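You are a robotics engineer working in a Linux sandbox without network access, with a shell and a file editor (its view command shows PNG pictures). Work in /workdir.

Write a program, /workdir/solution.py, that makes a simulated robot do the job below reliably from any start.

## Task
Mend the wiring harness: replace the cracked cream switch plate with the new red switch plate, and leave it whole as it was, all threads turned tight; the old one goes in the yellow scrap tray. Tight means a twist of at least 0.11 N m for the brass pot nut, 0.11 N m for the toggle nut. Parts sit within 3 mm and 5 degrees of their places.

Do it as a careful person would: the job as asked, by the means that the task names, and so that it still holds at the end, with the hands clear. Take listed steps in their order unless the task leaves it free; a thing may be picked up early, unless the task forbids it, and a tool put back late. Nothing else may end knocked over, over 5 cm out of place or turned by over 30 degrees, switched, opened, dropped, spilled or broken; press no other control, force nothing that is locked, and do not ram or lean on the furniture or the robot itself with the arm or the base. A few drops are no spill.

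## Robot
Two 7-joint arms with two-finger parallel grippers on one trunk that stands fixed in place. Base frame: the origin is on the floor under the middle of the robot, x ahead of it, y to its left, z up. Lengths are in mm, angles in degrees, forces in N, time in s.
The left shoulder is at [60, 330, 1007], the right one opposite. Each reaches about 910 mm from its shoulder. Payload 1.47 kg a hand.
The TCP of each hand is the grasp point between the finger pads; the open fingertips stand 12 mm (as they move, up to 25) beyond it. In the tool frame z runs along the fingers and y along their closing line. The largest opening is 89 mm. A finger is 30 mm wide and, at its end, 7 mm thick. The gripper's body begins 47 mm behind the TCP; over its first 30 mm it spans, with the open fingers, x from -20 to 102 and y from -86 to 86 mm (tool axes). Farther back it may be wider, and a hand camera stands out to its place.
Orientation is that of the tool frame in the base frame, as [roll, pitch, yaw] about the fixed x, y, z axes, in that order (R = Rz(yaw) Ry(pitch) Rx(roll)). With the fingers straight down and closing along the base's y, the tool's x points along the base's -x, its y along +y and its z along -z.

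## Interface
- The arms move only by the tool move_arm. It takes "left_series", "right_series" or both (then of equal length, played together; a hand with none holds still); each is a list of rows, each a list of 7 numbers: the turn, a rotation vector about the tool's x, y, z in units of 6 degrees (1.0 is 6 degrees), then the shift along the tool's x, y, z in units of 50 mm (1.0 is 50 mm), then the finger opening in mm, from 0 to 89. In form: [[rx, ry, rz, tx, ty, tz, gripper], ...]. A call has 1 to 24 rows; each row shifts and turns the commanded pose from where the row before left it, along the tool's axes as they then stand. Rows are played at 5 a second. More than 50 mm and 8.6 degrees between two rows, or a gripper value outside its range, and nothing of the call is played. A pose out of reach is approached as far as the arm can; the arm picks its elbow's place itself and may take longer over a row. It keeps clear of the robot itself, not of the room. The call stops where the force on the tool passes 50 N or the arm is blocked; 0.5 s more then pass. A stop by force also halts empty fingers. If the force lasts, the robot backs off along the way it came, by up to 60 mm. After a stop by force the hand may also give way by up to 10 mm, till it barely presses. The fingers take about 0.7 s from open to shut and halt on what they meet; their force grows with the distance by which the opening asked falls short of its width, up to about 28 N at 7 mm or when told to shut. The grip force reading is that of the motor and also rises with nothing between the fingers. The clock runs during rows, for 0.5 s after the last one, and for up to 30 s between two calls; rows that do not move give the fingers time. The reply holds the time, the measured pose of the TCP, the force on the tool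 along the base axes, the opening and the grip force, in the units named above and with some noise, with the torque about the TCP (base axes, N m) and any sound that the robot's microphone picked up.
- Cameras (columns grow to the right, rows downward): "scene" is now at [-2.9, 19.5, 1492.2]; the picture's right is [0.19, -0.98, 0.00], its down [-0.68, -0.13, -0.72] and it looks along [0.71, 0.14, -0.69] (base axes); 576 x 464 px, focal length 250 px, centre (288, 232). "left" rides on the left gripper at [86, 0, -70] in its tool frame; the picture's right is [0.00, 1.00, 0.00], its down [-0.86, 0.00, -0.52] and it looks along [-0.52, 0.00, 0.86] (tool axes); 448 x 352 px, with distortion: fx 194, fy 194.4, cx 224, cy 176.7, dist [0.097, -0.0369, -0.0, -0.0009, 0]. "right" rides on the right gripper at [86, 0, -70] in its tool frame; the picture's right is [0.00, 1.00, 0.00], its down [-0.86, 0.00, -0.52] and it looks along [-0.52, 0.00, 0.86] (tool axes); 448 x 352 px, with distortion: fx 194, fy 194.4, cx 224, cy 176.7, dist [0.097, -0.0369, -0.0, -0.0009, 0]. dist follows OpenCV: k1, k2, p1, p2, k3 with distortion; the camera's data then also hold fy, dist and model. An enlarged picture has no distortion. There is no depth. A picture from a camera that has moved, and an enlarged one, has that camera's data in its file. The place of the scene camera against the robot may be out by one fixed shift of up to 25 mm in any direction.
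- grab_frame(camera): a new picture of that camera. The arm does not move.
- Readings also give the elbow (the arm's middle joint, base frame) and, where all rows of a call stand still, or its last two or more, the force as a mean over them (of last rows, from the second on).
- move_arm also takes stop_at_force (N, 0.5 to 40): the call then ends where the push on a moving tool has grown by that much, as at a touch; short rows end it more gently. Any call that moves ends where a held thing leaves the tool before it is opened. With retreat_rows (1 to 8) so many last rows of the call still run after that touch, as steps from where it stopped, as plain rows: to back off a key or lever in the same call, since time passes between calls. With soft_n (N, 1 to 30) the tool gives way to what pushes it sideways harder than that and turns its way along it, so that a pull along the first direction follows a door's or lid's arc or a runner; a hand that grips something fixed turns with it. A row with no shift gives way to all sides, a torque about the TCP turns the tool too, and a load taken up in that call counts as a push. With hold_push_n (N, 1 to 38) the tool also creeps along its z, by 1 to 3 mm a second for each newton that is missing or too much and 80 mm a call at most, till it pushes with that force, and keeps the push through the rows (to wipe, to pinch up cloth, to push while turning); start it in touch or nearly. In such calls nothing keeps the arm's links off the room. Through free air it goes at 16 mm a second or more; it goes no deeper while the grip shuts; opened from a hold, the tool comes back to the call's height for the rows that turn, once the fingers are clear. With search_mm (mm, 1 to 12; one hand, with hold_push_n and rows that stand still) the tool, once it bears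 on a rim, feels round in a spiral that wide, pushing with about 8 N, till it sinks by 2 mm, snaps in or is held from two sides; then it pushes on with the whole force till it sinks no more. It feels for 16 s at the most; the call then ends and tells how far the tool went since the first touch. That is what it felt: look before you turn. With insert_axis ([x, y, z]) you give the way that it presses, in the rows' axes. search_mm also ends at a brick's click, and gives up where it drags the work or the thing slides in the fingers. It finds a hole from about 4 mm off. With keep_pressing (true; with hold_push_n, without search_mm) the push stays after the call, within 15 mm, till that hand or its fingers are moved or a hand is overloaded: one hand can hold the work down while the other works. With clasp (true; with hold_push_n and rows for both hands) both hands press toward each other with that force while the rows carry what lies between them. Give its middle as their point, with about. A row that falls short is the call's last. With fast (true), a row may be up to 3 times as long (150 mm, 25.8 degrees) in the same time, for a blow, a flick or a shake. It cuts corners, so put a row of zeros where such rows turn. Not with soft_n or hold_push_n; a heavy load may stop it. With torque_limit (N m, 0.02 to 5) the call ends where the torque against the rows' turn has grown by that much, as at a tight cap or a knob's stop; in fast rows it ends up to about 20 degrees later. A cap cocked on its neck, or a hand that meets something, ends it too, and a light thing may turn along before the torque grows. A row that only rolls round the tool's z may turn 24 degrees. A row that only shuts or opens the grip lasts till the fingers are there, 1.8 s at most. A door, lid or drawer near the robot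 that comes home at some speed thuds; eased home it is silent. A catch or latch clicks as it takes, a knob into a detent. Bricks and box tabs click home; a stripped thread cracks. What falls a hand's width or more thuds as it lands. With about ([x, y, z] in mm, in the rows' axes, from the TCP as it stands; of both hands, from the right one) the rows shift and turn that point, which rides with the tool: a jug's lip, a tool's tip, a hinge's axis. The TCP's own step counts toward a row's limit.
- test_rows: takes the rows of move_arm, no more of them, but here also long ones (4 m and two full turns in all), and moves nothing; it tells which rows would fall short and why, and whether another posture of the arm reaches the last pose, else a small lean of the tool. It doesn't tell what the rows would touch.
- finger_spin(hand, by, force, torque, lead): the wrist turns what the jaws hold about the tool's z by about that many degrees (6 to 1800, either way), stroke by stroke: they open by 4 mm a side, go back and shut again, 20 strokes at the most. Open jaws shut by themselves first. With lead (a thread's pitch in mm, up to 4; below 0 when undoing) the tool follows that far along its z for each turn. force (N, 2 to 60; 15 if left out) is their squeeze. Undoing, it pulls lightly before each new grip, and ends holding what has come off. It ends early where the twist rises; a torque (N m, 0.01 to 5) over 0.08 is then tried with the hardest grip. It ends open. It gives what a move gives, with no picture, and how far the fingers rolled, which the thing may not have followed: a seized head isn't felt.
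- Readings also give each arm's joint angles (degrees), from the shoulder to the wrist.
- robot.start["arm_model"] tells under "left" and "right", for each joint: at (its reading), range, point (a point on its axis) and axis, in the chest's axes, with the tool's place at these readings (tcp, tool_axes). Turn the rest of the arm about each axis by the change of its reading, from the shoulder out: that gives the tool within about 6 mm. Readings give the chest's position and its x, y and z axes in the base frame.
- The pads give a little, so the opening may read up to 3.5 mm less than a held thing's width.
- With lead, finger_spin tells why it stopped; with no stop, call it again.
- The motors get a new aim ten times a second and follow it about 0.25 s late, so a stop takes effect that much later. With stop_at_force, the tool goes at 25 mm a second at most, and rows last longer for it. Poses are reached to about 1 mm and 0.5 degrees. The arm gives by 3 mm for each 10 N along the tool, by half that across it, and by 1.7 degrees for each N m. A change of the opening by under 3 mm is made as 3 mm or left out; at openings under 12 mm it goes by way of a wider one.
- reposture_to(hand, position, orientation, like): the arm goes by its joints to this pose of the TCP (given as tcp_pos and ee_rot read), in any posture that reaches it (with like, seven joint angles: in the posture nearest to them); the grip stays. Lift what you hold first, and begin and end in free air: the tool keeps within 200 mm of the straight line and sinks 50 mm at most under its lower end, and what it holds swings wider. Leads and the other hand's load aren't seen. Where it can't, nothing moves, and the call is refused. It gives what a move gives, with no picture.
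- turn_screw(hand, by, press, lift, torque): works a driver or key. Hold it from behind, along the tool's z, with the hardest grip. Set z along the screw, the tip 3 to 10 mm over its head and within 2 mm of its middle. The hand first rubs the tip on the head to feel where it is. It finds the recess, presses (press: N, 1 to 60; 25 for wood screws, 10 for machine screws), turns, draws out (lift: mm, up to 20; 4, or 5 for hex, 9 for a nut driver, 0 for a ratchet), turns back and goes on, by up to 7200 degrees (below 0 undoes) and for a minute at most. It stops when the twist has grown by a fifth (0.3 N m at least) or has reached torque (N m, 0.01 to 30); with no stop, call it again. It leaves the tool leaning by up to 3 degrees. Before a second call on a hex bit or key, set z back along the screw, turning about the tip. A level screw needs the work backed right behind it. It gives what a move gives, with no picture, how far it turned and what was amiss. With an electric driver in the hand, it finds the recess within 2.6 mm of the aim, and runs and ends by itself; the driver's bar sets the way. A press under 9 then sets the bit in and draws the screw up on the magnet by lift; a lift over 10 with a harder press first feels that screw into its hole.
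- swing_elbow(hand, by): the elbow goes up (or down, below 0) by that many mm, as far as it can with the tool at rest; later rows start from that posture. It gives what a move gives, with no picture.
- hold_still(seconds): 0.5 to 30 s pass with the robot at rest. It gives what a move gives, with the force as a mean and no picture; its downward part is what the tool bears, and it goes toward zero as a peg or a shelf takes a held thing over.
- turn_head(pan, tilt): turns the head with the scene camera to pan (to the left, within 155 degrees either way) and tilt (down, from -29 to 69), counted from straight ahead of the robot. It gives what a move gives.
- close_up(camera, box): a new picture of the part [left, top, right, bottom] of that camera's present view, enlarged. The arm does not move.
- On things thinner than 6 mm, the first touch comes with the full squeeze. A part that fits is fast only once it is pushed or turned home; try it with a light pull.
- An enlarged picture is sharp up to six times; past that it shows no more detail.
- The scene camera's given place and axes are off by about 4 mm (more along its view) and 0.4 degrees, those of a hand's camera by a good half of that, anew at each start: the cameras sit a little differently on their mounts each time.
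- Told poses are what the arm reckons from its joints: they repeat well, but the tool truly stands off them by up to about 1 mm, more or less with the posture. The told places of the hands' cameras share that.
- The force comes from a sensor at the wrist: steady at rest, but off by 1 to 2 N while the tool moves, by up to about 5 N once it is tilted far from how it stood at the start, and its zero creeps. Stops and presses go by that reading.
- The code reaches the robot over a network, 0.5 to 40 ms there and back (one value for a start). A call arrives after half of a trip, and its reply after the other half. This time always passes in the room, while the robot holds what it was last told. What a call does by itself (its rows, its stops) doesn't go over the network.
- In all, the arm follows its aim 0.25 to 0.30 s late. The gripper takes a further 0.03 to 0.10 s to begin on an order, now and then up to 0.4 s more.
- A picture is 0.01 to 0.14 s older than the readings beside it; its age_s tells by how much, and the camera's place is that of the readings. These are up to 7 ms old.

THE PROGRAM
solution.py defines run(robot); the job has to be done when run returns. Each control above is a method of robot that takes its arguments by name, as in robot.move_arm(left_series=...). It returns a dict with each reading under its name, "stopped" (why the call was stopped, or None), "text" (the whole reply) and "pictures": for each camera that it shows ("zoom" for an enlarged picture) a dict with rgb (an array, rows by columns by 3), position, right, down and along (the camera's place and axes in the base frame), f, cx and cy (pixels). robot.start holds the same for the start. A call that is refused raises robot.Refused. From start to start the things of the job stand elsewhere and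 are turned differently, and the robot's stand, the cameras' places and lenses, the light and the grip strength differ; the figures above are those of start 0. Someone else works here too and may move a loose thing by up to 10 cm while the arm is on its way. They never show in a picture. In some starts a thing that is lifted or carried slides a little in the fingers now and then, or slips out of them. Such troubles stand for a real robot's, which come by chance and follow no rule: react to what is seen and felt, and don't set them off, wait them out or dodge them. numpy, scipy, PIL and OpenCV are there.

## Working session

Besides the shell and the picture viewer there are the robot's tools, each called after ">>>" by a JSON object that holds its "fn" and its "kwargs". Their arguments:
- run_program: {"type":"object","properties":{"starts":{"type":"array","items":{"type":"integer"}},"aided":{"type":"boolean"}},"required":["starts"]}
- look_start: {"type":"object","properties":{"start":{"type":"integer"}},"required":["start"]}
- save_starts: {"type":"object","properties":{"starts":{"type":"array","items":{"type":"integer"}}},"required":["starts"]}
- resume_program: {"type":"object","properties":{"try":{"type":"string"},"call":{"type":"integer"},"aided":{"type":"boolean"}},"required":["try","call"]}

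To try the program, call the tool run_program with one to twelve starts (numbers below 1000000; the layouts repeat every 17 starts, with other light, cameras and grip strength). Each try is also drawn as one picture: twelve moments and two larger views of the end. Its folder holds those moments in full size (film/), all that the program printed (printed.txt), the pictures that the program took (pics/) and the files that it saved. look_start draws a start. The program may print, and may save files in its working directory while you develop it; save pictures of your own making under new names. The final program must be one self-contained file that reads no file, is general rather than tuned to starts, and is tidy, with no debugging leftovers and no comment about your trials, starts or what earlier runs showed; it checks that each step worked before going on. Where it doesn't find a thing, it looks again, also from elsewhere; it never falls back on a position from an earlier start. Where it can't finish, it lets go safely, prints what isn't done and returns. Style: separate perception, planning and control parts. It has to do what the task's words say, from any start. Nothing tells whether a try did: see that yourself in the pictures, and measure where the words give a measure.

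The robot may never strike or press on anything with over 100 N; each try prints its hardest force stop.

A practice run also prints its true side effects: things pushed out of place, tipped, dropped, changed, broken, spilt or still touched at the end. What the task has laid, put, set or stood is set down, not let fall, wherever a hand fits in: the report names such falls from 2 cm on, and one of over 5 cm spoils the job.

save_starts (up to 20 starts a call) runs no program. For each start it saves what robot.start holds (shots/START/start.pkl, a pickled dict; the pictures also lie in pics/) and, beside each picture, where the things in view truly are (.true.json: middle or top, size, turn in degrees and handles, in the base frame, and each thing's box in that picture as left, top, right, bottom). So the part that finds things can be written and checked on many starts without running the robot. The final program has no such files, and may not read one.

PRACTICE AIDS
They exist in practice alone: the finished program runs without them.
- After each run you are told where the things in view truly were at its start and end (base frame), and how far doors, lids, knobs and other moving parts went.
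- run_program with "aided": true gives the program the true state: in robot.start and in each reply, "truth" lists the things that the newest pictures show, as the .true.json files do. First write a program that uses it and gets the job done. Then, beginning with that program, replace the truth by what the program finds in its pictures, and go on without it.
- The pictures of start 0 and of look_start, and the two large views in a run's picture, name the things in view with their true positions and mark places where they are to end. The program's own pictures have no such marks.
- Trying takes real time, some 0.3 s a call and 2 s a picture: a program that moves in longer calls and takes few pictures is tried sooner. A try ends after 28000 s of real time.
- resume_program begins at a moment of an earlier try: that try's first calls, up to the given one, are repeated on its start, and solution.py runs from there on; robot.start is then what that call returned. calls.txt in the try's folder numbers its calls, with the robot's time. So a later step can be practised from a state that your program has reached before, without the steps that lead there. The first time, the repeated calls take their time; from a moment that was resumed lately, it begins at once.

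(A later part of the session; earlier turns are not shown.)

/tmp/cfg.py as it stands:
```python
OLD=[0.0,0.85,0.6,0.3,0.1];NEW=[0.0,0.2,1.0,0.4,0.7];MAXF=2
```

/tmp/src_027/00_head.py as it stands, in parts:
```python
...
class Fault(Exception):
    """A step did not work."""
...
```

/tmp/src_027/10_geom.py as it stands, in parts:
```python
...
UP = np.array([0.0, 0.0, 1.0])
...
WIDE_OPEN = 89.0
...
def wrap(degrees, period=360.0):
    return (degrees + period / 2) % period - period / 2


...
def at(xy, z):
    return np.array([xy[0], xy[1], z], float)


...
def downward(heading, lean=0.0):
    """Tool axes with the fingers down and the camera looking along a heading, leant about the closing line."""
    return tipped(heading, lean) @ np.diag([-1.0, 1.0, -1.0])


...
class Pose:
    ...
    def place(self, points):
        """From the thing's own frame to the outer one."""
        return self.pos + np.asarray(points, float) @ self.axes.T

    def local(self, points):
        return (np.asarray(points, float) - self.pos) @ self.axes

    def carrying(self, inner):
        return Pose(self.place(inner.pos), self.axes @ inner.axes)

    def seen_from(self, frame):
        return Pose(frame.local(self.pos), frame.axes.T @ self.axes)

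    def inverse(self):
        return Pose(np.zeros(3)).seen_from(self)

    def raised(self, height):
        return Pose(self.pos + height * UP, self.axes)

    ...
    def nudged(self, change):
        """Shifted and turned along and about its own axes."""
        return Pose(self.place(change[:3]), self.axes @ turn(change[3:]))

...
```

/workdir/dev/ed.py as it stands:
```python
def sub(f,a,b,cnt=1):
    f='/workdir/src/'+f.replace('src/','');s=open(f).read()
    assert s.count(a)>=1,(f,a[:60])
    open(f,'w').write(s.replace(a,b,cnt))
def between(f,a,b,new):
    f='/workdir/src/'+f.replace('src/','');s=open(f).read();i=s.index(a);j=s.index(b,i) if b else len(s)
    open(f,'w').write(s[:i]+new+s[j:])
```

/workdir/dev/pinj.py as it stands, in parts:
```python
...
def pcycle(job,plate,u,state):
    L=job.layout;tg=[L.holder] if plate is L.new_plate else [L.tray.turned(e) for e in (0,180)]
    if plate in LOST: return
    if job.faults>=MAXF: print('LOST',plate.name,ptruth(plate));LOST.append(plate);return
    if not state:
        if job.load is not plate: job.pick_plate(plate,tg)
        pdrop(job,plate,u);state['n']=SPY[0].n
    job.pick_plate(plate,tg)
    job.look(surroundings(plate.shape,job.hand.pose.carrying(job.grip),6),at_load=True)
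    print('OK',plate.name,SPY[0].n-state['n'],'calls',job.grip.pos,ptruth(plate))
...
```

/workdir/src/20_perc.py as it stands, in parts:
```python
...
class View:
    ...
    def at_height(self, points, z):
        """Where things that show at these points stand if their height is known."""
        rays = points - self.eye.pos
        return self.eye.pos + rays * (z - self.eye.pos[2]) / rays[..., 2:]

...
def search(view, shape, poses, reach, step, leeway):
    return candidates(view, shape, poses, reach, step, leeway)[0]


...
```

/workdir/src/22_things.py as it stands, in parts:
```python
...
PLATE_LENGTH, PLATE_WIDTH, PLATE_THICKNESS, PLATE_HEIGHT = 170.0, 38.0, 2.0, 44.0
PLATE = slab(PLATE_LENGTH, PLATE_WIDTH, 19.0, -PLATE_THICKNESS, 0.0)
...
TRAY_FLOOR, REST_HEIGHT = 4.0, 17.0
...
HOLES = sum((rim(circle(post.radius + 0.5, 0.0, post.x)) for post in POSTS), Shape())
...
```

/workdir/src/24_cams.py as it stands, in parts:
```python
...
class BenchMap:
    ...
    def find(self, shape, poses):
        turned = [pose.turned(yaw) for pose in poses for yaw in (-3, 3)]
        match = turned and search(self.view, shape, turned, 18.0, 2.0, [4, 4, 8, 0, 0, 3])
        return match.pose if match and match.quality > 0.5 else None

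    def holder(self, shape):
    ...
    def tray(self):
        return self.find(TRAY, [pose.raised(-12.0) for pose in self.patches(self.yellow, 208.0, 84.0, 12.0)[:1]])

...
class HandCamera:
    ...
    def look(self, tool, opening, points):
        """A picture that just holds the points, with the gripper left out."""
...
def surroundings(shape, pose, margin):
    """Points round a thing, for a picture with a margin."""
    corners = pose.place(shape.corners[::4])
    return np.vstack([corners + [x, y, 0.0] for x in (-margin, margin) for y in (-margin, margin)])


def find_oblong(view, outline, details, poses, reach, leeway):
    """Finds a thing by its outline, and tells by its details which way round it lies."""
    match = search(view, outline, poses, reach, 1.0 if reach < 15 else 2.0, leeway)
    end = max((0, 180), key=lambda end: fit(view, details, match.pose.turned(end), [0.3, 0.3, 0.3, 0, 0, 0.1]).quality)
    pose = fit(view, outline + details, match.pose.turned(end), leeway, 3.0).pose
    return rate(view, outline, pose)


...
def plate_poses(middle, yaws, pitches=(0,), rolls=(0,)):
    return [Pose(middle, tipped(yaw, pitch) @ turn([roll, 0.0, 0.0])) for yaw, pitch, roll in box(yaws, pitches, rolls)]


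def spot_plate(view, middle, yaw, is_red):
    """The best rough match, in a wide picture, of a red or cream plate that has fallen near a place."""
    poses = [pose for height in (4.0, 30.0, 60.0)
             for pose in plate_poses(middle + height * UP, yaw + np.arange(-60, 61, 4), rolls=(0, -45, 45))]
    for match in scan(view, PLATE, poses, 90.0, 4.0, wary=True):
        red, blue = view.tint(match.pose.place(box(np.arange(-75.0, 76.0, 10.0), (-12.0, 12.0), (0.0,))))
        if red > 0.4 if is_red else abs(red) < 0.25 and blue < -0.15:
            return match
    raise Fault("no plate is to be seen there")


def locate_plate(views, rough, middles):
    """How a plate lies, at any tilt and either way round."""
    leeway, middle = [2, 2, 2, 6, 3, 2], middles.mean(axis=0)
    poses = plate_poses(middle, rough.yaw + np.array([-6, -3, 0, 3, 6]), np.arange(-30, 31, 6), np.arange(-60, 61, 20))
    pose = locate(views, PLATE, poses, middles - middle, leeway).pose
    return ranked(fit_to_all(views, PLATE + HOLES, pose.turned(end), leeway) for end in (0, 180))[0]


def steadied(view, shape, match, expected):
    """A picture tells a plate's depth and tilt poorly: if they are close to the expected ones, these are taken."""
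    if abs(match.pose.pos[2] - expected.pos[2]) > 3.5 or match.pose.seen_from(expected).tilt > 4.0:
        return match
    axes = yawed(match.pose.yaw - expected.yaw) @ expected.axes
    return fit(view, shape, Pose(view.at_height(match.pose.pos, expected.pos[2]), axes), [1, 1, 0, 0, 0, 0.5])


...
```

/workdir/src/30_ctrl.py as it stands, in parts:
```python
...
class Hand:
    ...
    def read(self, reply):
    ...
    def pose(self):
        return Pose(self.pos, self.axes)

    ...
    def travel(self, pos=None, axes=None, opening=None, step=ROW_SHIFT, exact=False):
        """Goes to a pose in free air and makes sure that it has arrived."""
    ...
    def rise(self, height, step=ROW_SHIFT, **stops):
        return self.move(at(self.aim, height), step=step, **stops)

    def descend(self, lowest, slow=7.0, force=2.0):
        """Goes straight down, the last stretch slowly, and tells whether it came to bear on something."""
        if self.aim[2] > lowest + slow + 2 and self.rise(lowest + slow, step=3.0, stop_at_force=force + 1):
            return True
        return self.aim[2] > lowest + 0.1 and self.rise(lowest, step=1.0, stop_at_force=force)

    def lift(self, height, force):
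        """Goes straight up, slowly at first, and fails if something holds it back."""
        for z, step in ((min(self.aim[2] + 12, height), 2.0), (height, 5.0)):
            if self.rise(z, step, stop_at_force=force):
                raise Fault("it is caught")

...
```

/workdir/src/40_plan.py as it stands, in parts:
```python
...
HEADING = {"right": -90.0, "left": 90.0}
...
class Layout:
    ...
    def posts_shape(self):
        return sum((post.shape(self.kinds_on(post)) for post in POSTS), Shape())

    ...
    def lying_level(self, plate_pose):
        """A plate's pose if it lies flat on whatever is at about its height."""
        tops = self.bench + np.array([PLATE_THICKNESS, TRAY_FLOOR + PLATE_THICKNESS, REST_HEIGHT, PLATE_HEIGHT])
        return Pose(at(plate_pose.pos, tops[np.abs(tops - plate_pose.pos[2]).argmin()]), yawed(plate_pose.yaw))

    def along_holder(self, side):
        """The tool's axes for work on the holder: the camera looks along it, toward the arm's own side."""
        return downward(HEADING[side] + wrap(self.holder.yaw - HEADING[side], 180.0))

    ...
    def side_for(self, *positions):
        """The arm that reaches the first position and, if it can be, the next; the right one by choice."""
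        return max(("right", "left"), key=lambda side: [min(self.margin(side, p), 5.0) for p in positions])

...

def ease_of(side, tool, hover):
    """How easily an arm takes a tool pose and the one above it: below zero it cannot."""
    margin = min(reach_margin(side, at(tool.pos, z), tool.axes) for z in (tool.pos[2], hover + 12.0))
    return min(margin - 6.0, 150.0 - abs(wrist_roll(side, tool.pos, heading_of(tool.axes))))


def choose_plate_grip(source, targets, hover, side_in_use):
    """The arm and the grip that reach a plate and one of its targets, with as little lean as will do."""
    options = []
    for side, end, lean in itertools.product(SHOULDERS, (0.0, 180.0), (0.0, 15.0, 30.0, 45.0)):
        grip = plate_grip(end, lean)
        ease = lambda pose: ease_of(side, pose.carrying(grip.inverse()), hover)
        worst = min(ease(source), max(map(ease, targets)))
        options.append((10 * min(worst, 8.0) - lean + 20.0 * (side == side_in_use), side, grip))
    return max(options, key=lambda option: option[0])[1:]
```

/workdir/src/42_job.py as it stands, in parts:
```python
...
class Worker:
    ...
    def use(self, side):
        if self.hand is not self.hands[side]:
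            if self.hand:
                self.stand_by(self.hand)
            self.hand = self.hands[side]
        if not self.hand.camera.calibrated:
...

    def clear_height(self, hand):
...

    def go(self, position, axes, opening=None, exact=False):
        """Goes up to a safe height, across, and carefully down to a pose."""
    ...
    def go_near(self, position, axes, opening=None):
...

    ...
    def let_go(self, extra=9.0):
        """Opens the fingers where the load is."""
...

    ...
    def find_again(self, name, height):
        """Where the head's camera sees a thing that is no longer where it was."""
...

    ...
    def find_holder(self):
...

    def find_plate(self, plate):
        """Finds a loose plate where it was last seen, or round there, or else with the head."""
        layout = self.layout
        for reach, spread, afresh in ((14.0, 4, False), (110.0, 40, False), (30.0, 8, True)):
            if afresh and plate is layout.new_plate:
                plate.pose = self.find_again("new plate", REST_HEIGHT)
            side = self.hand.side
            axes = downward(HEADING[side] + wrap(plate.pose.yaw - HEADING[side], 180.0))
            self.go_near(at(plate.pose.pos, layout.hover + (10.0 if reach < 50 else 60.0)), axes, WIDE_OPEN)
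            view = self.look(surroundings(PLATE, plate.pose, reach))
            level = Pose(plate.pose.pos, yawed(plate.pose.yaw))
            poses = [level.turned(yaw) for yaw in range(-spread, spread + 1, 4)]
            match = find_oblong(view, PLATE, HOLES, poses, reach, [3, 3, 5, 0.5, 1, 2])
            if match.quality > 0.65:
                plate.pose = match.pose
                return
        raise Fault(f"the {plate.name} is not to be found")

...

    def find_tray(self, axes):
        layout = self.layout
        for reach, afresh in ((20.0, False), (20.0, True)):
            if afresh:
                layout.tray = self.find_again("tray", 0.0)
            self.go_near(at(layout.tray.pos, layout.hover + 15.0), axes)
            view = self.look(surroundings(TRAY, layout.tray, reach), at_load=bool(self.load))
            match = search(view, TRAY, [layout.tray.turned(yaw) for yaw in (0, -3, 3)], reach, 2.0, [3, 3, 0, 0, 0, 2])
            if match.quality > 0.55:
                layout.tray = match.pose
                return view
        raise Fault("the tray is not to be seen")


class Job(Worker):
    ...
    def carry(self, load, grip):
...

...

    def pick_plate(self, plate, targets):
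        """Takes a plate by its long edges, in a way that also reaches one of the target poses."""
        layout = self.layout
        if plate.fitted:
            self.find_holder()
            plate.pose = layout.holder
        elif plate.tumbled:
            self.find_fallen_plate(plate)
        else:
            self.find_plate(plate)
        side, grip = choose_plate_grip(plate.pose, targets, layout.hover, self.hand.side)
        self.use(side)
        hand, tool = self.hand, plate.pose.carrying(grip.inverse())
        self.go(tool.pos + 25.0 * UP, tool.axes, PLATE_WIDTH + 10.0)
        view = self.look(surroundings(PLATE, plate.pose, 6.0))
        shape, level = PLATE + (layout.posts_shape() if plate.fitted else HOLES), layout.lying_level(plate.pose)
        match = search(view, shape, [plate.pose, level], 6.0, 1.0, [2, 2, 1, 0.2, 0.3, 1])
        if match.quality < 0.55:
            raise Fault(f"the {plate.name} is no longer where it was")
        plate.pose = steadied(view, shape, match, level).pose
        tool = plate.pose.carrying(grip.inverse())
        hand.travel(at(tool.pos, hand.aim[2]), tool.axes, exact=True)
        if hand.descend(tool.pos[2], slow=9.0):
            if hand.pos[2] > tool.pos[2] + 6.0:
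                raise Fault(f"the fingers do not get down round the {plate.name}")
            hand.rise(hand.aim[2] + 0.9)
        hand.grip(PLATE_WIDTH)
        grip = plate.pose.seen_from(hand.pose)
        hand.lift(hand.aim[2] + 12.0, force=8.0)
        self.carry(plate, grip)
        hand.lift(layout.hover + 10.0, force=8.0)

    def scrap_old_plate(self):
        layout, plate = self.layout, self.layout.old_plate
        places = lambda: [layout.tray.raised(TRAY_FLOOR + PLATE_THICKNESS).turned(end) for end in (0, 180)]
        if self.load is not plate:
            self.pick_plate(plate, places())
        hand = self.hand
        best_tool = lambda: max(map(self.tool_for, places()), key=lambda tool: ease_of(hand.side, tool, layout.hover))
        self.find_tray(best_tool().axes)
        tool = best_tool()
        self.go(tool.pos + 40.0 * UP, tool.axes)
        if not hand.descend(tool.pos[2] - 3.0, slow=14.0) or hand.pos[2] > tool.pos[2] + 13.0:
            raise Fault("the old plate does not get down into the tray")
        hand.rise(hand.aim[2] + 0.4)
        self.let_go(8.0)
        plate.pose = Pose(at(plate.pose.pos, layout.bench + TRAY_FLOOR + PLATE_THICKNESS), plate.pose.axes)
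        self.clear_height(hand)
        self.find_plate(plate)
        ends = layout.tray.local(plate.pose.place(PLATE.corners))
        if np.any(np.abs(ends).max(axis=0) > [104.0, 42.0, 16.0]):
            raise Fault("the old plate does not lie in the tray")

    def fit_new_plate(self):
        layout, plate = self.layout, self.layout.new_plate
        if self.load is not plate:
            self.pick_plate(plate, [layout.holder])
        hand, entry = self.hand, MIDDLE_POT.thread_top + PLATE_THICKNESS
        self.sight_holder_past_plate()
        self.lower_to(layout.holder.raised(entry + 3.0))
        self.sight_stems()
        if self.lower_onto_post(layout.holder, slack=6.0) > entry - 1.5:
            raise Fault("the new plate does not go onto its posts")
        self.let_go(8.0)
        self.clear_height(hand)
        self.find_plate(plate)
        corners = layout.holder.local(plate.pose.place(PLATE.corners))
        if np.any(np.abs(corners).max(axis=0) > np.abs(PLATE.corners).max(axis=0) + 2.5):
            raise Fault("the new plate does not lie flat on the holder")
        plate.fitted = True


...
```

```bash
cd /workdir; python3 - <<'E'
exec(open('dev/ed.py').read())
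sub('40_plan.py','''def ease_of(''','''def plate_tool(pose, grip):
    """The tool's pose for taking a plate. Of one that leans on something, it goes for the lower edge and leans less."""
    roll = math.degrees(math.asin(pose.axes[2, 1]))
    less = roll - np.clip(roll, -10.0, 10.0)
    frame = pose.nudged([0.0, 0.0, 0.0, -less, 0.0, 0.0]).raised(-PLATE_WIDTH / 2 * abs(math.sin(math.radians(less))))
    return frame.carrying(grip.inverse())


def ease_of(''')
sub('40_plan.py','ease = lambda pose: ease_of(side, pose.carrying(grip.inverse()), hover)','ease = lambda pose: ease_of(side, plate_tool(pose, grip), hover)')
sub('40_plan.py','''    def along_holder(''','''    def in_tray(self, plate):
        return np.all(np.abs(self.tray.local(plate.pose.place(PLATE.corners))) < [104.0, 42.0, 16.0])

    def along_holder(''')
between('42_job.py','    def pick_plate(','    def fit_new_plate','''    def pick_plate(self, plate, targets):
        """Takes a plate by its long edges, in a way that also reaches one of the target poses."""
        layout = self.layout
        side, grip = choose_plate_grip(plate.pose, targets, layout.hover, self.hand.side)
        self.use(side)
        hand, tool = self.hand, plate_tool(plate.pose, grip)
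        self.go(tool.pos + 25.0 * UP, tool.axes, PLATE_WIDTH + 10.0)
        view = self.look(surroundings(PLATE, plate.pose, 6.0))
        shape, level = PLATE + (layout.posts_shape() if plate.fitted else HOLES), layout.lying_level(plate.pose)
        match = search(view, shape, [plate.pose, level], 6.0, 1.0, [2, 2, 1, 0.2, 0.3, 1])
        if match.quality < 0.55:
            raise Fault(f"the {plate.name} is no longer where it was")
        plate.pose = steadied(view, shape, match, level).pose
        tool = plate_tool(plate.pose, grip)
        hand.travel(at(tool.pos, hand.aim[2]), tool.axes, exact=True)
        if hand.descend(tool.pos[2], slow=9.0):
            if hand.pos[2] > tool.pos[2] + 8.5:
                raise Fault(f"the fingers do not get down round the {plate.name}")
            hand.rise(hand.aim[2] + 0.4)
        hand.grip(PLATE_WIDTH)
        grip = plate.pose.seen_from(hand.pose)
        hand.lift(hand.aim[2] + 12.0, force=8.0)
        self.carry(plate, grip)
        hand.lift(layout.hover + 10.0, force=8.0)

    def scrap_old_plate(self):
        """One that has slipped into the tray is laid down anew, unless the fingers cannot get at it there."""
        layout, plate = self.layout, self.layout.old_plate
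        places = lambda: [layout.tray.raised(TRAY_FLOOR + PLATE_THICKNESS).turned(end) for end in (0, 180)]
        if self.load is not plate:
            self.find_plate(plate)
            if self.faults > 1 and layout.in_tray(plate):
                return
            self.pick_plate(plate, places())
        hand = self.hand
        best_tool = lambda: max(map(self.tool_for, places()), key=lambda tool: ease_of(hand.side, tool, layout.hover))
        self.find_tray(best_tool().axes)
        tool = best_tool()
        self.go(tool.pos + 40.0 * UP, tool.axes)
        if not hand.descend(tool.pos[2] - 3.0, slow=14.0) or hand.pos[2] > tool.pos[2] + 16.0:
            raise Fault("the old plate does not get down into the tray")
        hand.rise(hand.aim[2] + 0.4)
        self.let_go(8.0)
        plate.pose = Pose(at(plate.pose.pos, layout.bench + TRAY_FLOOR + PLATE_THICKNESS), plate.pose.axes)
        self.clear_height(hand)
        self.find_plate(plate)
        if not layout.in_tray(plate):
            raise Fault("the old plate does not lie in the tray")

''')
sub('42_job.py','''        if self.load is not plate:
            self.pick_plate(plate, [layout.holder])''','''        if self.load is not plate:
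            self.find_plate(plate)
            self.pick_plate(plate, [layout.holder])''')
between('42_job.py','    def find_plate(','    def find_tray(','''    def sight_plate(self, plate, reach, spread):
        """Looks whether a plate lies level near where it is thought to, and corrects its place."""
        side = self.hand.side
        axes = downward(HEADING[side] + wrap(plate.pose.yaw - HEADING[side], 180.0))
        self.go_near(at(plate.pose.pos, self.layout.hover + 10.0), axes, WIDE_OPEN)
        view = self.look(surroundings(PLATE, plate.pose, reach))
        poses = plate_poses(plate.pose.pos, plate.pose.yaw + np.arange(-spread, spread + 1, 4))
        match = find_oblong(view, PLATE, HOLES, poses, reach, [3, 3, 5, 0.5, 1, 2])
        if match.quality > 0.65:
            plate.pose = match.pose
        return match.quality > 0.65

    def search_plate(self, plate):
        """Looks widely round a plate's last place from two sides, which together tell how it lies."""
        layout, views = self.layout, []
        middle = at(plate.pose.pos, layout.bench)
        self.use(layout.side_for(middle))
        for turned in (-35.0, 35.0):
            axes = downward(HEADING[self.hand.side] + turned)
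            self.go_near(at(middle - 30.0 * axes[:, 0], layout.hover + 60.0), axes, WIDE_OPEN)
            views.append(self.look(surroundings(PLATE, Pose(middle, plate.pose.axes), 110.0)))
        for view in views:
            rough = spot_plate(view, middle, plate.pose.yaw, is_red=plate is layout.new_plate)
            match = rough and locate_plate(views, rough, [view.at_height(rough.pos, layout.bench + height)
                                                          for height in np.arange(1.0, 74.0, 3.0)])
            if match and match.quality > 0.55:
                plate.pose, plate.tumbled = match.pose, match.pose.tilt > 8.0
                return True
        return False

    def find_plate(self, plate):
        """Finds a plate where it was last seen, or at any tilt round there, or else with the head."""
        if plate.fitted:
            self.find_holder()
            plate.pose = self.layout.holder
        elif not (not plate.tumbled and self.sight_plate(plate, 14.0, 4) or self.search_plate(plate)):
            if plate is self.layout.new_plate:
                plate.pose = self.find_again("new plate", REST_HEIGHT)
            if not self.sight_plate(plate, 30.0, 8):
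                raise Fault(f"the {plate.name} is not to be found")

''')
sub('24_cams.py','''    """The best rough match, in a wide picture, of a red or cream plate that has fallen near a place."""''','''    """The rough pose of a red or cream plate near a place, in a wide picture; None if there is none."""''')
sub('24_cams.py','''PLATE, poses, 90.0, 4.0, wary=True)''','''PLATE, poses, 96.0, 4.0, wary=True)''')
sub('24_cams.py','''            return match
    raise Fault("no plate is to be seen there")''','''            return match.pose
    return None''')
sub('24_cams.py','leeway, middle = [2, 2, 2, 6, 3, 2], middles.mean(axis=0)','leeway, middle = [2, 2, 2, 6, 3, 2], np.mean(middles, axis=0)')
E
sed -i 's/job.pick_plate(plate,tg)/job.find_plate(plate);job.pick_plate(plate,tg)/' dev/pinj.py
echo 'OLD=[];NEW=[0.2,1.0,0.4,0.7];MAXF=3' > /tmp/cfg.py; dev/build.sh /tmp/cfg.py dev/pinj.py
```

```text
(no output)
```

>>> {"fn": "resume_program", "kwargs": {"try": "029_start29", "call": 298, "aided": true}}

```text
start 29: the program ran to its end; ended at 756 s after 117 calls; force stops 0; side effects: none; picture: runs/035_start29/film.png
truly, at the start (base frame, mm): new red switch plate middle [652.0, -17.0, 916.0], turned -77.0 degrees; black dress washer middle [540.0, -10.0, 946.0], turned -90.0 degrees; black dress washer middle [540.0, -64.0, 946.0], turned -90.0 degrees; brass pot nut middle [540.0, -10.0, 951.0], turned -90.0 degrees; dome knob middle [540.0, -10.0, 964.0], turned -90.0 degrees; brass pot nut middle [540.0, -64.0, 951.0], turned -90.0 degrees; dome knob middle [540.0, -64.0, 964.0], turned -90.0 degrees; toggle nut middle [540.0, 46.0, 947.0], turned -90.0 degrees; cracked cream switch plate middle [540.0, -10.0, 943.0], turned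 -90.0 degrees; scrap top [624.0, 157.0, 904.0], turned -91.0 degrees; harness holder middle [540.0, -10.0, 935.0], turned -90.0 degrees; peg board middle [602.0, -188.0, 910.0], turned -90.0 degrees; yellow scrap tray middle [624.0, 157.0, 912.0], turned -91.0 degrees; plate rest middle [677.0, -12.0, 907.0], turned -77.0 degrees
truly, at the end (base frame, mm): new red switch plate middle [618.0, -11.0, 910.0], turned -77.0 degrees; black dress washer middle [554.0, -425.0, 902.0], turned -90.0 degrees; dome knob middle [603.0, -322.0, 909.0], turned -90.0 degrees; dome knob middle [551.0, -322.0, 909.0], turned -90.0 degrees; cracked cream switch plate middle [624.0, 158.0, 905.0], turned -1.0 degrees; scrap top [624.0, 157.0, 904.0], turned -91.0 degrees; plate rest middle [677.0, -12.0, 907.0], turned -77.0 degrees; harness holder middle [540.0, -10.0, 935.0], turned -90.0 degrees; yellow scrap tray middle [624.0, 157.0, 912.0], turned -91.0 degrees; peg board middle [602.0, -188.0, 910.0], turned -90.0 degrees; dull control plate middle [790.0, 80.0, 901.0], turned -95.0 degrees; water beaker middle [850.0, -120.0, 960.0], turned -90.0 degrees; old bridge plate middle [790.0, -300.0, 906.0], turned -78.0 degrees
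72 DROP new plate 0.2 [([618.0, -11.0, 910.0], -77.0, 29)]
79 LOCP [618.57 -10.91 912.63] yaw 103 pitch -1 roll -32 q0.85 23s
86 new: the fingers do not get down round the new plate
93 LOCP [618.3  -10.2  910.67] yaw 103 pitch 0 roll -30 q0.87 19s
100 new: the fingers do not get down round the new plate
107 LOCP [618.49 -10.4  911.11] yaw 103 pitch 0 roll -30 q0.87 25s
114 new: the fingers do not get down round the new plate
117 LOST new plate [([618.0, -11.0, 910.0], -77.0, 29)]
117 Done.
clock 755.8
```

```bash
cd /workdir; ls; ls src dev runs | head -120; wc -l src/*.py; cat dev/build.sh
```

```text
__pycache__
dev
pics
runs
shots
solution.py
src
start0
tab.py
dev:
base.py
build.sh
e1.py
e10.py
e11.py
e12.py
e13.py
e14.py
e15.py
e2.py
e3.py
e4.py
e5.py
e6.py
e7.py
e8.py
e9.py
ed.py
f.sh
held.py
hook.py
hook2.py
im.py
inj.py
lay.py
lib.py
loc.py
mock.py
mont.py
old_30_ctrl.py
pinj.py
pm.py
reach.py
s.sh
t1.py
tw.py
vm.py
wide.py

runs:
002_start1
003_start0
004_start0
005_start0
006_start0
007_start0
008_start1
008_start2
008_start3
008_start4
008_start5
008_start7
009_start0
010_start12
011_start10
011_start12
011_start16
011_start4
012_start10
012_start12
012_start16
012_start4
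013_start12
014_start12
015_start12
016_start12
017_start12
018_start12
019_start12
020_start12
021_start1
021_start11
021_start13
021_start14
021_start15
021_start3
021_start6
021_start9
022_start13
022_start3
022_start6
022_start9
023_start12
023_start4
023_start6
023_start9
024_start12
024_start17
024_start18
024_start19
024_start20
024_start4
024_start6
024_start9
025_start17
025_start18
025_start19
025_start21
025_start22
025_start23
025_start24
025_start9
026_start0
026_start1
026_start2
026_start6
027_start0
027_start1
027_start2
027_start6
028_start25
028_start26
028_start27
028_start28
029_start26
029_start28
029_start29
029_start30
030_start29
   23 src/00_head.py
  128 src/10_geom.py
  290 src/20_perc.py
  125 src/22_things.py
  191 src/24_cams.py
  267 src/30_ctrl.py
  293 src/40_plan.py
  628 src/42_job.py
 1945 total
#!/bin/bash
# usage: dev/build.sh [extra...]   dev build with logging;  dev/build.sh final  = clean build
cd /workdir
if [ "$1" = final ]; then cat src/*.py > solution.py; else cat src/*.py dev/hook.py dev/hook2.py "$@" > solution.py; fi
python3 -m py_compile solution.py
```

```bash
cd /workdir; cat src/00_head.py src/10_geom.py src/20_perc.py
```

```text
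"""Replaces the cracked switch plate of a wiring harness with the new one.

Lengths are in mm, angles in degrees, forces in N, torques in N m; places are in the robot's base frame.
The file has four parts: geometry, perception, control and planning.
"""
import itertools
import math
from dataclasses import dataclass, field

import cv2
import numpy as np
from scipy import ndimage
from scipy.spatial import ConvexHull
from scipy.spatial.transform import Rotation


class Fault(Exception):
    """A step did not work."""


class Slipped(Fault):
    """The held part is no longer in the fingers."""


# ======================================================================================================
# Geometry
# ======================================================================================================

UP = np.array([0.0, 0.0, 1.0])
SHOULDERS = {"left": np.array([60.0, 330.0, 1007.0]), "right": np.array([60.0, -330.0, 1007.0])}
ARM_LENGTH = 649.0                  # shoulder to wrist centre, stretched
WRIST_BACK, WRIST_SIDE = 247.0, 76.0  # wrist centre behind and beside the TCP
WIDE_OPEN = 89.0


def turn(vector):
    """The rotation matrix of a rotation vector in degrees."""
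    return Rotation.from_rotvec(np.radians(vector)).as_matrix()


def turn_vector(matrix):
    return np.degrees(Rotation.from_matrix(matrix).as_rotvec())


def yawed(degrees):
    return turn([0.0, 0.0, degrees])


def wrap(degrees, period=360.0):
    return (degrees + period / 2) % period - period / 2


def unit(vector):
    return vector / np.linalg.norm(vector, axis=-1, keepdims=True)


def at(xy, z):
    return np.array([xy[0], xy[1], z], float)


def box(xs, ys, zs):
    return np.array(list(itertools.product(xs, ys, zs)), float)


def bearing(vector):
    return math.degrees(math.atan2(vector[1], vector[0]))


def tipped(heading, tilt):
    """Axes whose z leans toward a heading."""
    return yawed(heading) @ turn([0.0, tilt, 0.0])


def downward(heading, lean=0.0):
    """Tool axes with the fingers down and the camera looking along a heading, leant about the closing line."""
    return tipped(heading, lean) @ np.diag([-1.0, 1.0, -1.0])


def heading_of(axes):
    return bearing(axes[:, 1]) - 90.0


def lean_of(axes):
    return math.degrees(math.asin(axes[2, 0]))


def tip_length(opening):
    """How far the fingertips stand beyond the TCP: the fingers swing on 55 mm links."""
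    return math.sqrt(55.0 ** 2 - (opening / 2 - 9.0) ** 2) - 30.0


def reach_margin(side, position, axes):
    """How much farther the arm could stretch at this pose of the TCP."""
    wrist = position - WRIST_BACK * axes[:, 2] - SHOULDERS[side]
    along = wrist @ axes[:, 2]
    across = np.linalg.norm(wrist - along * axes[:, 2])
    return ARM_LENGTH - math.hypot(across - WRIST_SIDE, along)


def wrist_roll(side, position, heading):
    """About how far the wrist is rolled clockwise from the middle of its range."""
    return wrap(bearing(position - SHOULDERS[side]) - heading - 180.0)


def within_reach(side, position, axes, margin=15.0):
    """The position, drawn toward the shoulder as far as needed."""
    position = np.array(position, float)
    inward = unit(at(SHOULDERS[side] - position, 0.0))
    while reach_margin(side, position, axes) < margin:
        position += 2.0 * inward
    return position


@dataclass
class Pose:
    pos: np.ndarray
    axes: np.ndarray = field(default_factory=lambda: np.eye(3))

    def place(self, points):
        """From the thing's own frame to the outer one."""
        return self.pos + np.asarray(points, float) @ self.axes.T

    def local(self, points):
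        return (np.asarray(points, float) - self.pos) @ self.axes

    def carrying(self, inner):
        return Pose(self.place(inner.pos), self.axes @ inner.axes)

    def seen_from(self, frame):
        return Pose(frame.local(self.pos), frame.axes.T @ self.axes)

    def inverse(self):
        return Pose(np.zeros(3)).seen_from(self)

    def raised(self, height):
        return Pose(self.pos + height * UP, self.axes)

    def turned(self, degrees):
        return Pose(self.pos, self.axes @ yawed(degrees))

    def nudged(self, change):
        """Shifted and turned along and about its own axes."""
        return Pose(self.place(change[:3]), self.axes @ turn(change[3:]))

    @property
    def yaw(self):
        return bearing(self.axes[:, 0])

    @property
    def tilt(self):
        return math.degrees(math.acos(np.clip(self.axes[2, 2], -1.0, 1.0)))


# ======================================================================================================
# Perception: matching shapes to the edges in a picture
# ======================================================================================================

FAINT = 6.0         # grey levels: weaker edges are more likely grain or shadows


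def circle(radius, z, x=0.0, corners=48):
    angle = np.linspace(0.0, 2 * math.pi, corners, endpoint=False)
    return np.stack([x + radius * np.cos(angle), radius * np.sin(angle), np.full(corners, float(z))], axis=1)


def rounded_rectangle(length, width, radius, z):
    points = circle(radius, z) @ yawed(3.75).T
    points[:, :2] += np.sign(points[:, :2]) * [length / 2 - radius, width / 2 - radius]
    return points


def spaced(loop, spacing):
    """Evenly spaced points along a closed line, and its directions there."""
    sides = np.roll(loop, -1, axis=0) - loop
    ends = np.cumsum(np.linalg.norm(sides, axis=1))
    marks = np.linspace(0.0, ends[-1], max(16, int(ends[-1] / spacing)), endpoint=False)
    side = np.searchsorted(ends, marks, side="right")
    return loop[side] + sides[side] - unit(sides[side]) * (ends[side] - marks)[:, None], unit(sides[side])


@dataclass
class Shape:
    """Convex bodies and sharp rims, as (points, is a body).

    A body hides what is listed before it. A rim shows from the side on which it runs anticlockwise.
    """
    layers: list = field(default_factory=list)

    def __add__(self, other):
        return Shape(self.layers + other.layers)

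    def placed(self, pose):
        return Shape([(pose.place(points), solid) for points, solid in self.layers])

    @property
    def bodies(self):
        return [points for points, solid in self.layers if solid]

    @property
    def corners(self):
        return np.vstack([points for points, _ in self.layers])

    def gaps(self, points):
        """About how far each point lies outside the bodies."""
        planes = [ConvexHull(body).equations for body in self.bodies]
        return np.min([(points @ plane[:, :3].T + plane[:, 3]).max(axis=-1) for plane in planes], axis=0)

    def roofs(self):
        """Points round and over each body, at the height of its top."""
        points = []
        for body in self.bodies:
            hull = ConvexHull(body[:, :2])
            grid = box(*(np.arange(low, high, 5.0) for low, high in zip(hull.min_bound, hull.max_bound)), (1.0,))
            inside = grid[(grid @ hull.equations.T).max(axis=1) < 0]
            points.append(np.vstack([spaced(body[hull.vertices], 3.0)[0], inside]) * [1, 1, 0] + body[:, 2].max() * UP)
        return np.vstack(points)

    def contour(self, eye, spacing):
        """Points along the edges that are seen from the eye, with their directions."""
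        along = unit(self.corners.mean(axis=0) - eye)
        across = np.linalg.svd(along[None])[2][1:]
        flatten = lambda points: 1000 * (points - eye) @ across.T / ((points - eye) @ along)[:, None]
        points, directions = np.zeros((0, 3)), np.zeros((0, 3))
        for loop, solid in self.layers:
            if solid:
                loop = loop[cv2.convexHull(flatten(loop).astype(np.float32), returnPoints=False)[:, 0]]
                planes = ConvexHull(flatten(loop)).equations
                seen = (flatten(points) @ planes[:, :2].T + planes[:, 2]).max(axis=1) > 2.0
                points, directions = points[seen], directions[seen]
            elif unit(np.cross(loop[1] - loop[0], loop[2] - loop[1])) @ unit(eye - loop[0]) < 0.12:
                continue
            points, directions = map(np.vstack, zip((points, directions), spaced(loop, spacing)))
        return points, directions


def slab(length, width, radius, bottom, top):
    return Shape([(np.vstack([rounded_rectangle(length, width, radius, z) for z in (bottom, top)]), True)])


def lathed(*profile):
    """A round body, from the (radius, height) corners of its profile."""
    return Shape([(np.vstack([circle(radius, z) for radius, z in profile]), True)])


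def rim(points):
    return Shape([(points, False)])


class View:
    """A picture with the place of its camera."""

    def __init__(self, picture):
        self.rgb = np.asarray(picture["rgb"], np.float32)
        self.eye = Pose(np.array(picture["position"], float),
                        np.array([picture[name] for name in ("right", "down", "along")], float).T)
        self.focal, self.centre = picture["f"], np.array([picture["cx"], picture["cy"]], float) - 0.5
        self.size = np.array(self.rgb.shape[1::-1])
        self.free = np.pad(np.ones(self.size[::-1] - 4, np.uint8), 2)
        self.fields = {}

    def project(self, points):
        local = self.eye.local(points)
        return self.centre + self.focal * local[..., :2] / np.maximum(local[..., 2:], 1.0)

    def at_height(self, points, z):
        """Where things that show at these points stand if their height is known."""
        rays = points - self.eye.pos
        return self.eye.pos + rays * (z - self.eye.pos[2]) / rays[..., 2:]

    def pixel_size(self, point):
        return max(self.eye.local(point)[2], 20.0) / self.focal

    def hide(self, shape, margin=0.0):
        """Leaves out of all matching what lies behind a shape."""
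        for body in shape.bodies:
            body = body + margin * unit(body - body.mean(axis=0))
            cv2.fillConvexPoly(self.free, cv2.convexHull(self.project(body).round().astype(np.int32)), 0)

    def shows(self, pixels):
        index = np.clip(np.round(pixels), 0, self.size - 1).astype(int)
        return self.free[index[..., 1], index[..., 0]] > 0

    @staticmethod
    def sample(image, pixels):
        pixels = pixels.astype(np.float32)
        return cv2.remap(image, pixels[..., 0], pixels[..., 1], cv2.INTER_LINEAR)

    def tint(self, points):
        """How much redder and bluer than green the picture is at most of these points."""
        red, green, blue = np.log(self.sample(self.rgb, self.project(points)[None])[0] + 4).T
        return np.median(red - green), np.median(blue - green)

    def edge_lines(self, shape, pose, spacing):
        """The shape's contour points in its own frame, their pixels and the normals there."""
        points, directions = shape.contour(pose.local(self.eye.pos), spacing * self.pixel_size(pose.pos))
        pixels = self.project(pose.place(points))
        along = unit(self.project(pose.place(points + 0.1 * directions)) - pixels + 1e-9)
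        return points, pixels, along[:, ::-1] * [1.0, -1.0]

    def edge_field(self, blur, faint):
        """The direction of the edges as a doubled angle, of length near one on any clear edge.

        Edges with less contrast than the grain, or than faint grey levels, count for little.
        """
        if (blur, faint) not in self.fields:
            smooth = cv2.GaussianBlur(self.rgb, None, blur)
            dx, dy = cv2.Sobel(smooth, -1, 1, 0), cv2.Sobel(smooth, -1, 0, 1)
            xx, yy, xy = (dx * dx).sum(axis=2), (dy * dy).sum(axis=2), (dx * dy).sum(axis=2)
            texture = 6.0 * np.percentile(xx + yy, 35) + 30.0 * (1.0 + faint ** 2 / (blur ** 2 + 1.0))
            self.fields[blur, faint] = np.dstack([xx - yy, 2 * xy]) * (self.free / (xx + yy + texture))[..., None]
        return self.fields[blur, faint]

    def agreement(self, shape, pose, shifts, step=0.0, wary=False):
        """How well the edges run along a shape's contours, up to one, at each of some shifts that lie a step apart.

        A wary match, for a thing that may lie anywhere and anyhow, gives little for faint or straight edges.
        """
        step /= self.pixel_size(pose.pos)
        points, _, normals = self.edge_lines(shape, pose, max(4.0, 1.2 * step) if step else 3.0)
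        pixels = self.project(pose.place(points) + shifts[:, None])
        doubled = np.stack([normals[:, 0] ** 2 - normals[:, 1] ** 2, 2 * normals[:, 0] * normals[:, 1]], axis=-1)
        straight = wary * doubled.mean(axis=0)
        weights = 1.0 - doubled @ straight
        edges = self.edge_field(round(max(1.0, 0.4 * step) * 2) / 2, wary * FAINT)
        along = (self.sample(edges, pixels) * doubled).sum(axis=2) @ weights
        return along / np.maximum(self.shows(pixels) @ weights, 0.4 * weights.sum()) - 0.15 * straight @ straight

    def nearest_edges(self, pixels, normals, reach):
        """How far along each normal the nearest clear edge lies; NaN where there is none."""
        steps = np.arange(-reach - 1.0, reach + 1.01, 0.5)
        lines = pixels[:, None] + steps[:, None] * normals[:, None]
        aside = normals[:, None, ::-1] * [1.0, -1.0]
        smooth = cv2.GaussianBlur(self.rgb, None, 0.7)
        colours = sum(self.sample(smooth, lines + k * aside) for k in (-1.5, 0.0, 1.5)) / 3
        slope = np.linalg.norm(colours[:, 2:] - colours[:, :-2], axis=2)
        before, here, after = slope[:, :-2], slope[:, 1:-1], slope[:, 2:]
        peaks = (here >= before) & (here > after) & (here > 1.5 + 0.02 * colours.mean(axis=(1, 2))[:, None])
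        offsets = steps[2:-2] + 0.25 * (before - after) / np.minimum(before - 2 * here + after, -1e-6)
        merit = np.where(peaks, np.sqrt(here) * np.exp(-(steps[2:-2] / reach) ** 2), 0.0)
        best = merit.argmax(axis=1)
        return np.where(peaks.any(axis=1) & self.shows(pixels), offsets[np.arange(len(best)), best], np.nan)


@dataclass
class Match:
    pose: Pose
    quality: float


def rate(view, shape, pose, wary=False):
    return Match(pose, float(view.agreement(shape, pose, np.zeros((1, 3)), wary=wary)[0]))


def ranked(matches):
    return sorted(matches, key=lambda match: -match.quality)


def scan(view, shape, poses, reach, step, wary=False):
    """Slides a shape sideways round each of the poses, and returns the places where it matches well."""
    tiles = math.ceil(reach / (12 * step))
    middles = (2 * np.arange(tiles) + 1 - tiles) * reach / tiles
    ticks = step * np.arange(-round(reach / tiles / step), round(reach / tiles / step) + 1)
    shifts, matches = box(ticks, ticks, (0.0,)), []
    for pose in (Pose(pose.pos + [x, y, 0.0], pose.axes) for pose in poses for x in middles for y in middles):
        agreement = view.agreement(shape, pose, shifts, step, wary)
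        peaks = np.flatnonzero(agreement == ndimage.maximum_filter(agreement.reshape(len(ticks), -1), 5).ravel())
        matches += [Match(Pose(pose.pos + shifts[k], pose.axes), float(agreement[k]))
                    for k in peaks[np.argsort(-agreement[peaks])[:3]]]
    return ranked(matches)


def align(views, shape, poses, leeway, reach=5.0):
    """Finds the change that lays a shape's contours on the edges in several pictures.

    poses(change) gives the shape's pose for each view; leeway tells how large each part of the change may be.
    """
    leeway = np.asarray(leeway, float)
    change, ones = np.zeros(len(leeway)), np.eye(len(leeway))
    for width in (reach, reach, 0.6 * reach + 0.8, 2.5, 2.0, 2.0):
        varied = [poses((change + 0.01 * one) * leeway) for one in ones]
        offsets, slopes = [], []
        for k, (view, pose) in enumerate(zip(views, poses(change * leeway))):
            points, pixels, normals = view.edge_lines(shape, pose, 3.0)
            offsets.append(view.nearest_edges(pixels, normals, width))
            slopes.append(np.stack([((view.project(other[k].place(points)) - pixels) * normals).sum(axis=1) / 0.01
                                    for other in varied], axis=1))
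        found = np.isfinite(np.concatenate(offsets))
        offsets, slopes = np.concatenate(offsets)[found], np.vstack(slopes)[found]
        step = np.zeros(len(leeway))
        for scale in np.geomspace(0.6 * width, 0.25 * width, 5):
            weights = 0.5 / (1 + ((offsets - slopes @ step) / scale) ** 2) ** 2
            step = np.linalg.solve(slopes.T @ (weights[:, None] * slopes) + ones, slopes.T @ (weights * offsets) - change)
        change += step
    return change * leeway


def fit(view, shape, pose, leeway, reach=5.0):
    """Corrects a pose that may be off by the leeway along and about its own axes."""
    return rate(view, shape, pose.nudged(align([view], shape, lambda change: [pose.nudged(change)], leeway, reach)))


def candidates(view, shape, poses, reach, step, leeway):
    """The best few matches within reach of any of the poses."""
    rough = scan(view, shape, poses, reach, step)[:6]
    pixels = float(np.clip(1.5 * step / view.pixel_size(poses[0].pos), 4.0, 10.0))
    return ranked(fit(view, shape, match.pose, leeway, pixels) for match in rough
                  if match.quality >= rough[0].quality - 0.25)


def look_alikes(view, shape, poses, reach, step, most=8):
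    """The best rough match at each of the places where something like the shape stands out."""
    places, found = [], []
    for match in scan(view, shape, poses, reach, step, wary=True):
        pixels = view.project(match.pose.place(shape.corners))
        middle, size = pixels.mean(axis=0), np.ptp(pixels, axis=0).max()
        if view.shows(pixels).mean() > 0.7 and all(np.linalg.norm(middle - place) > 0.7 * size for place in places):
            places.append(middle)
            found.append(match)
            if len(found) == most:
                break
    return found


def search(view, shape, poses, reach, step, leeway):
    return candidates(view, shape, poses, reach, step, leeway)[0]


def fit_to_all(views, shape, pose, leeway):
    pose = pose.nudged(align(views, shape, lambda change: [pose.nudged(change)] * len(views), leeway, 6.0))
    return Match(pose, float(np.mean([rate(view, shape, pose, wary=True).quality for view in views])))


def locate(views, shape, poses, line, leeway):
    """Finds a thing near a line of shifts in pictures from several sides, which together tell its height and tilt."""
    ticks = np.arange(-3.0, 4.0)
    shifts = np.vstack([1.7 * box(ticks, ticks, (0.0,)) + shift for shift in line])
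    for step in (1.7, 0.8):
        scores = np.array([sum(view.agreement(shape, pose, shifts, step, True) for view in views) for pose in poses])
        best = [Pose(poses[k].pos + shifts[scores[k].argmax()], poses[k].axes) for k in np.argsort(-scores.max(axis=1))]
        shifts = shifts[scores.max(axis=0).argmax()] + box(0.8 * ticks, 0.8 * ticks, 1.3 * ticks)
    return ranked(fit_to_all(views, shape, pose, leeway) for pose in best[:8])[0]
```

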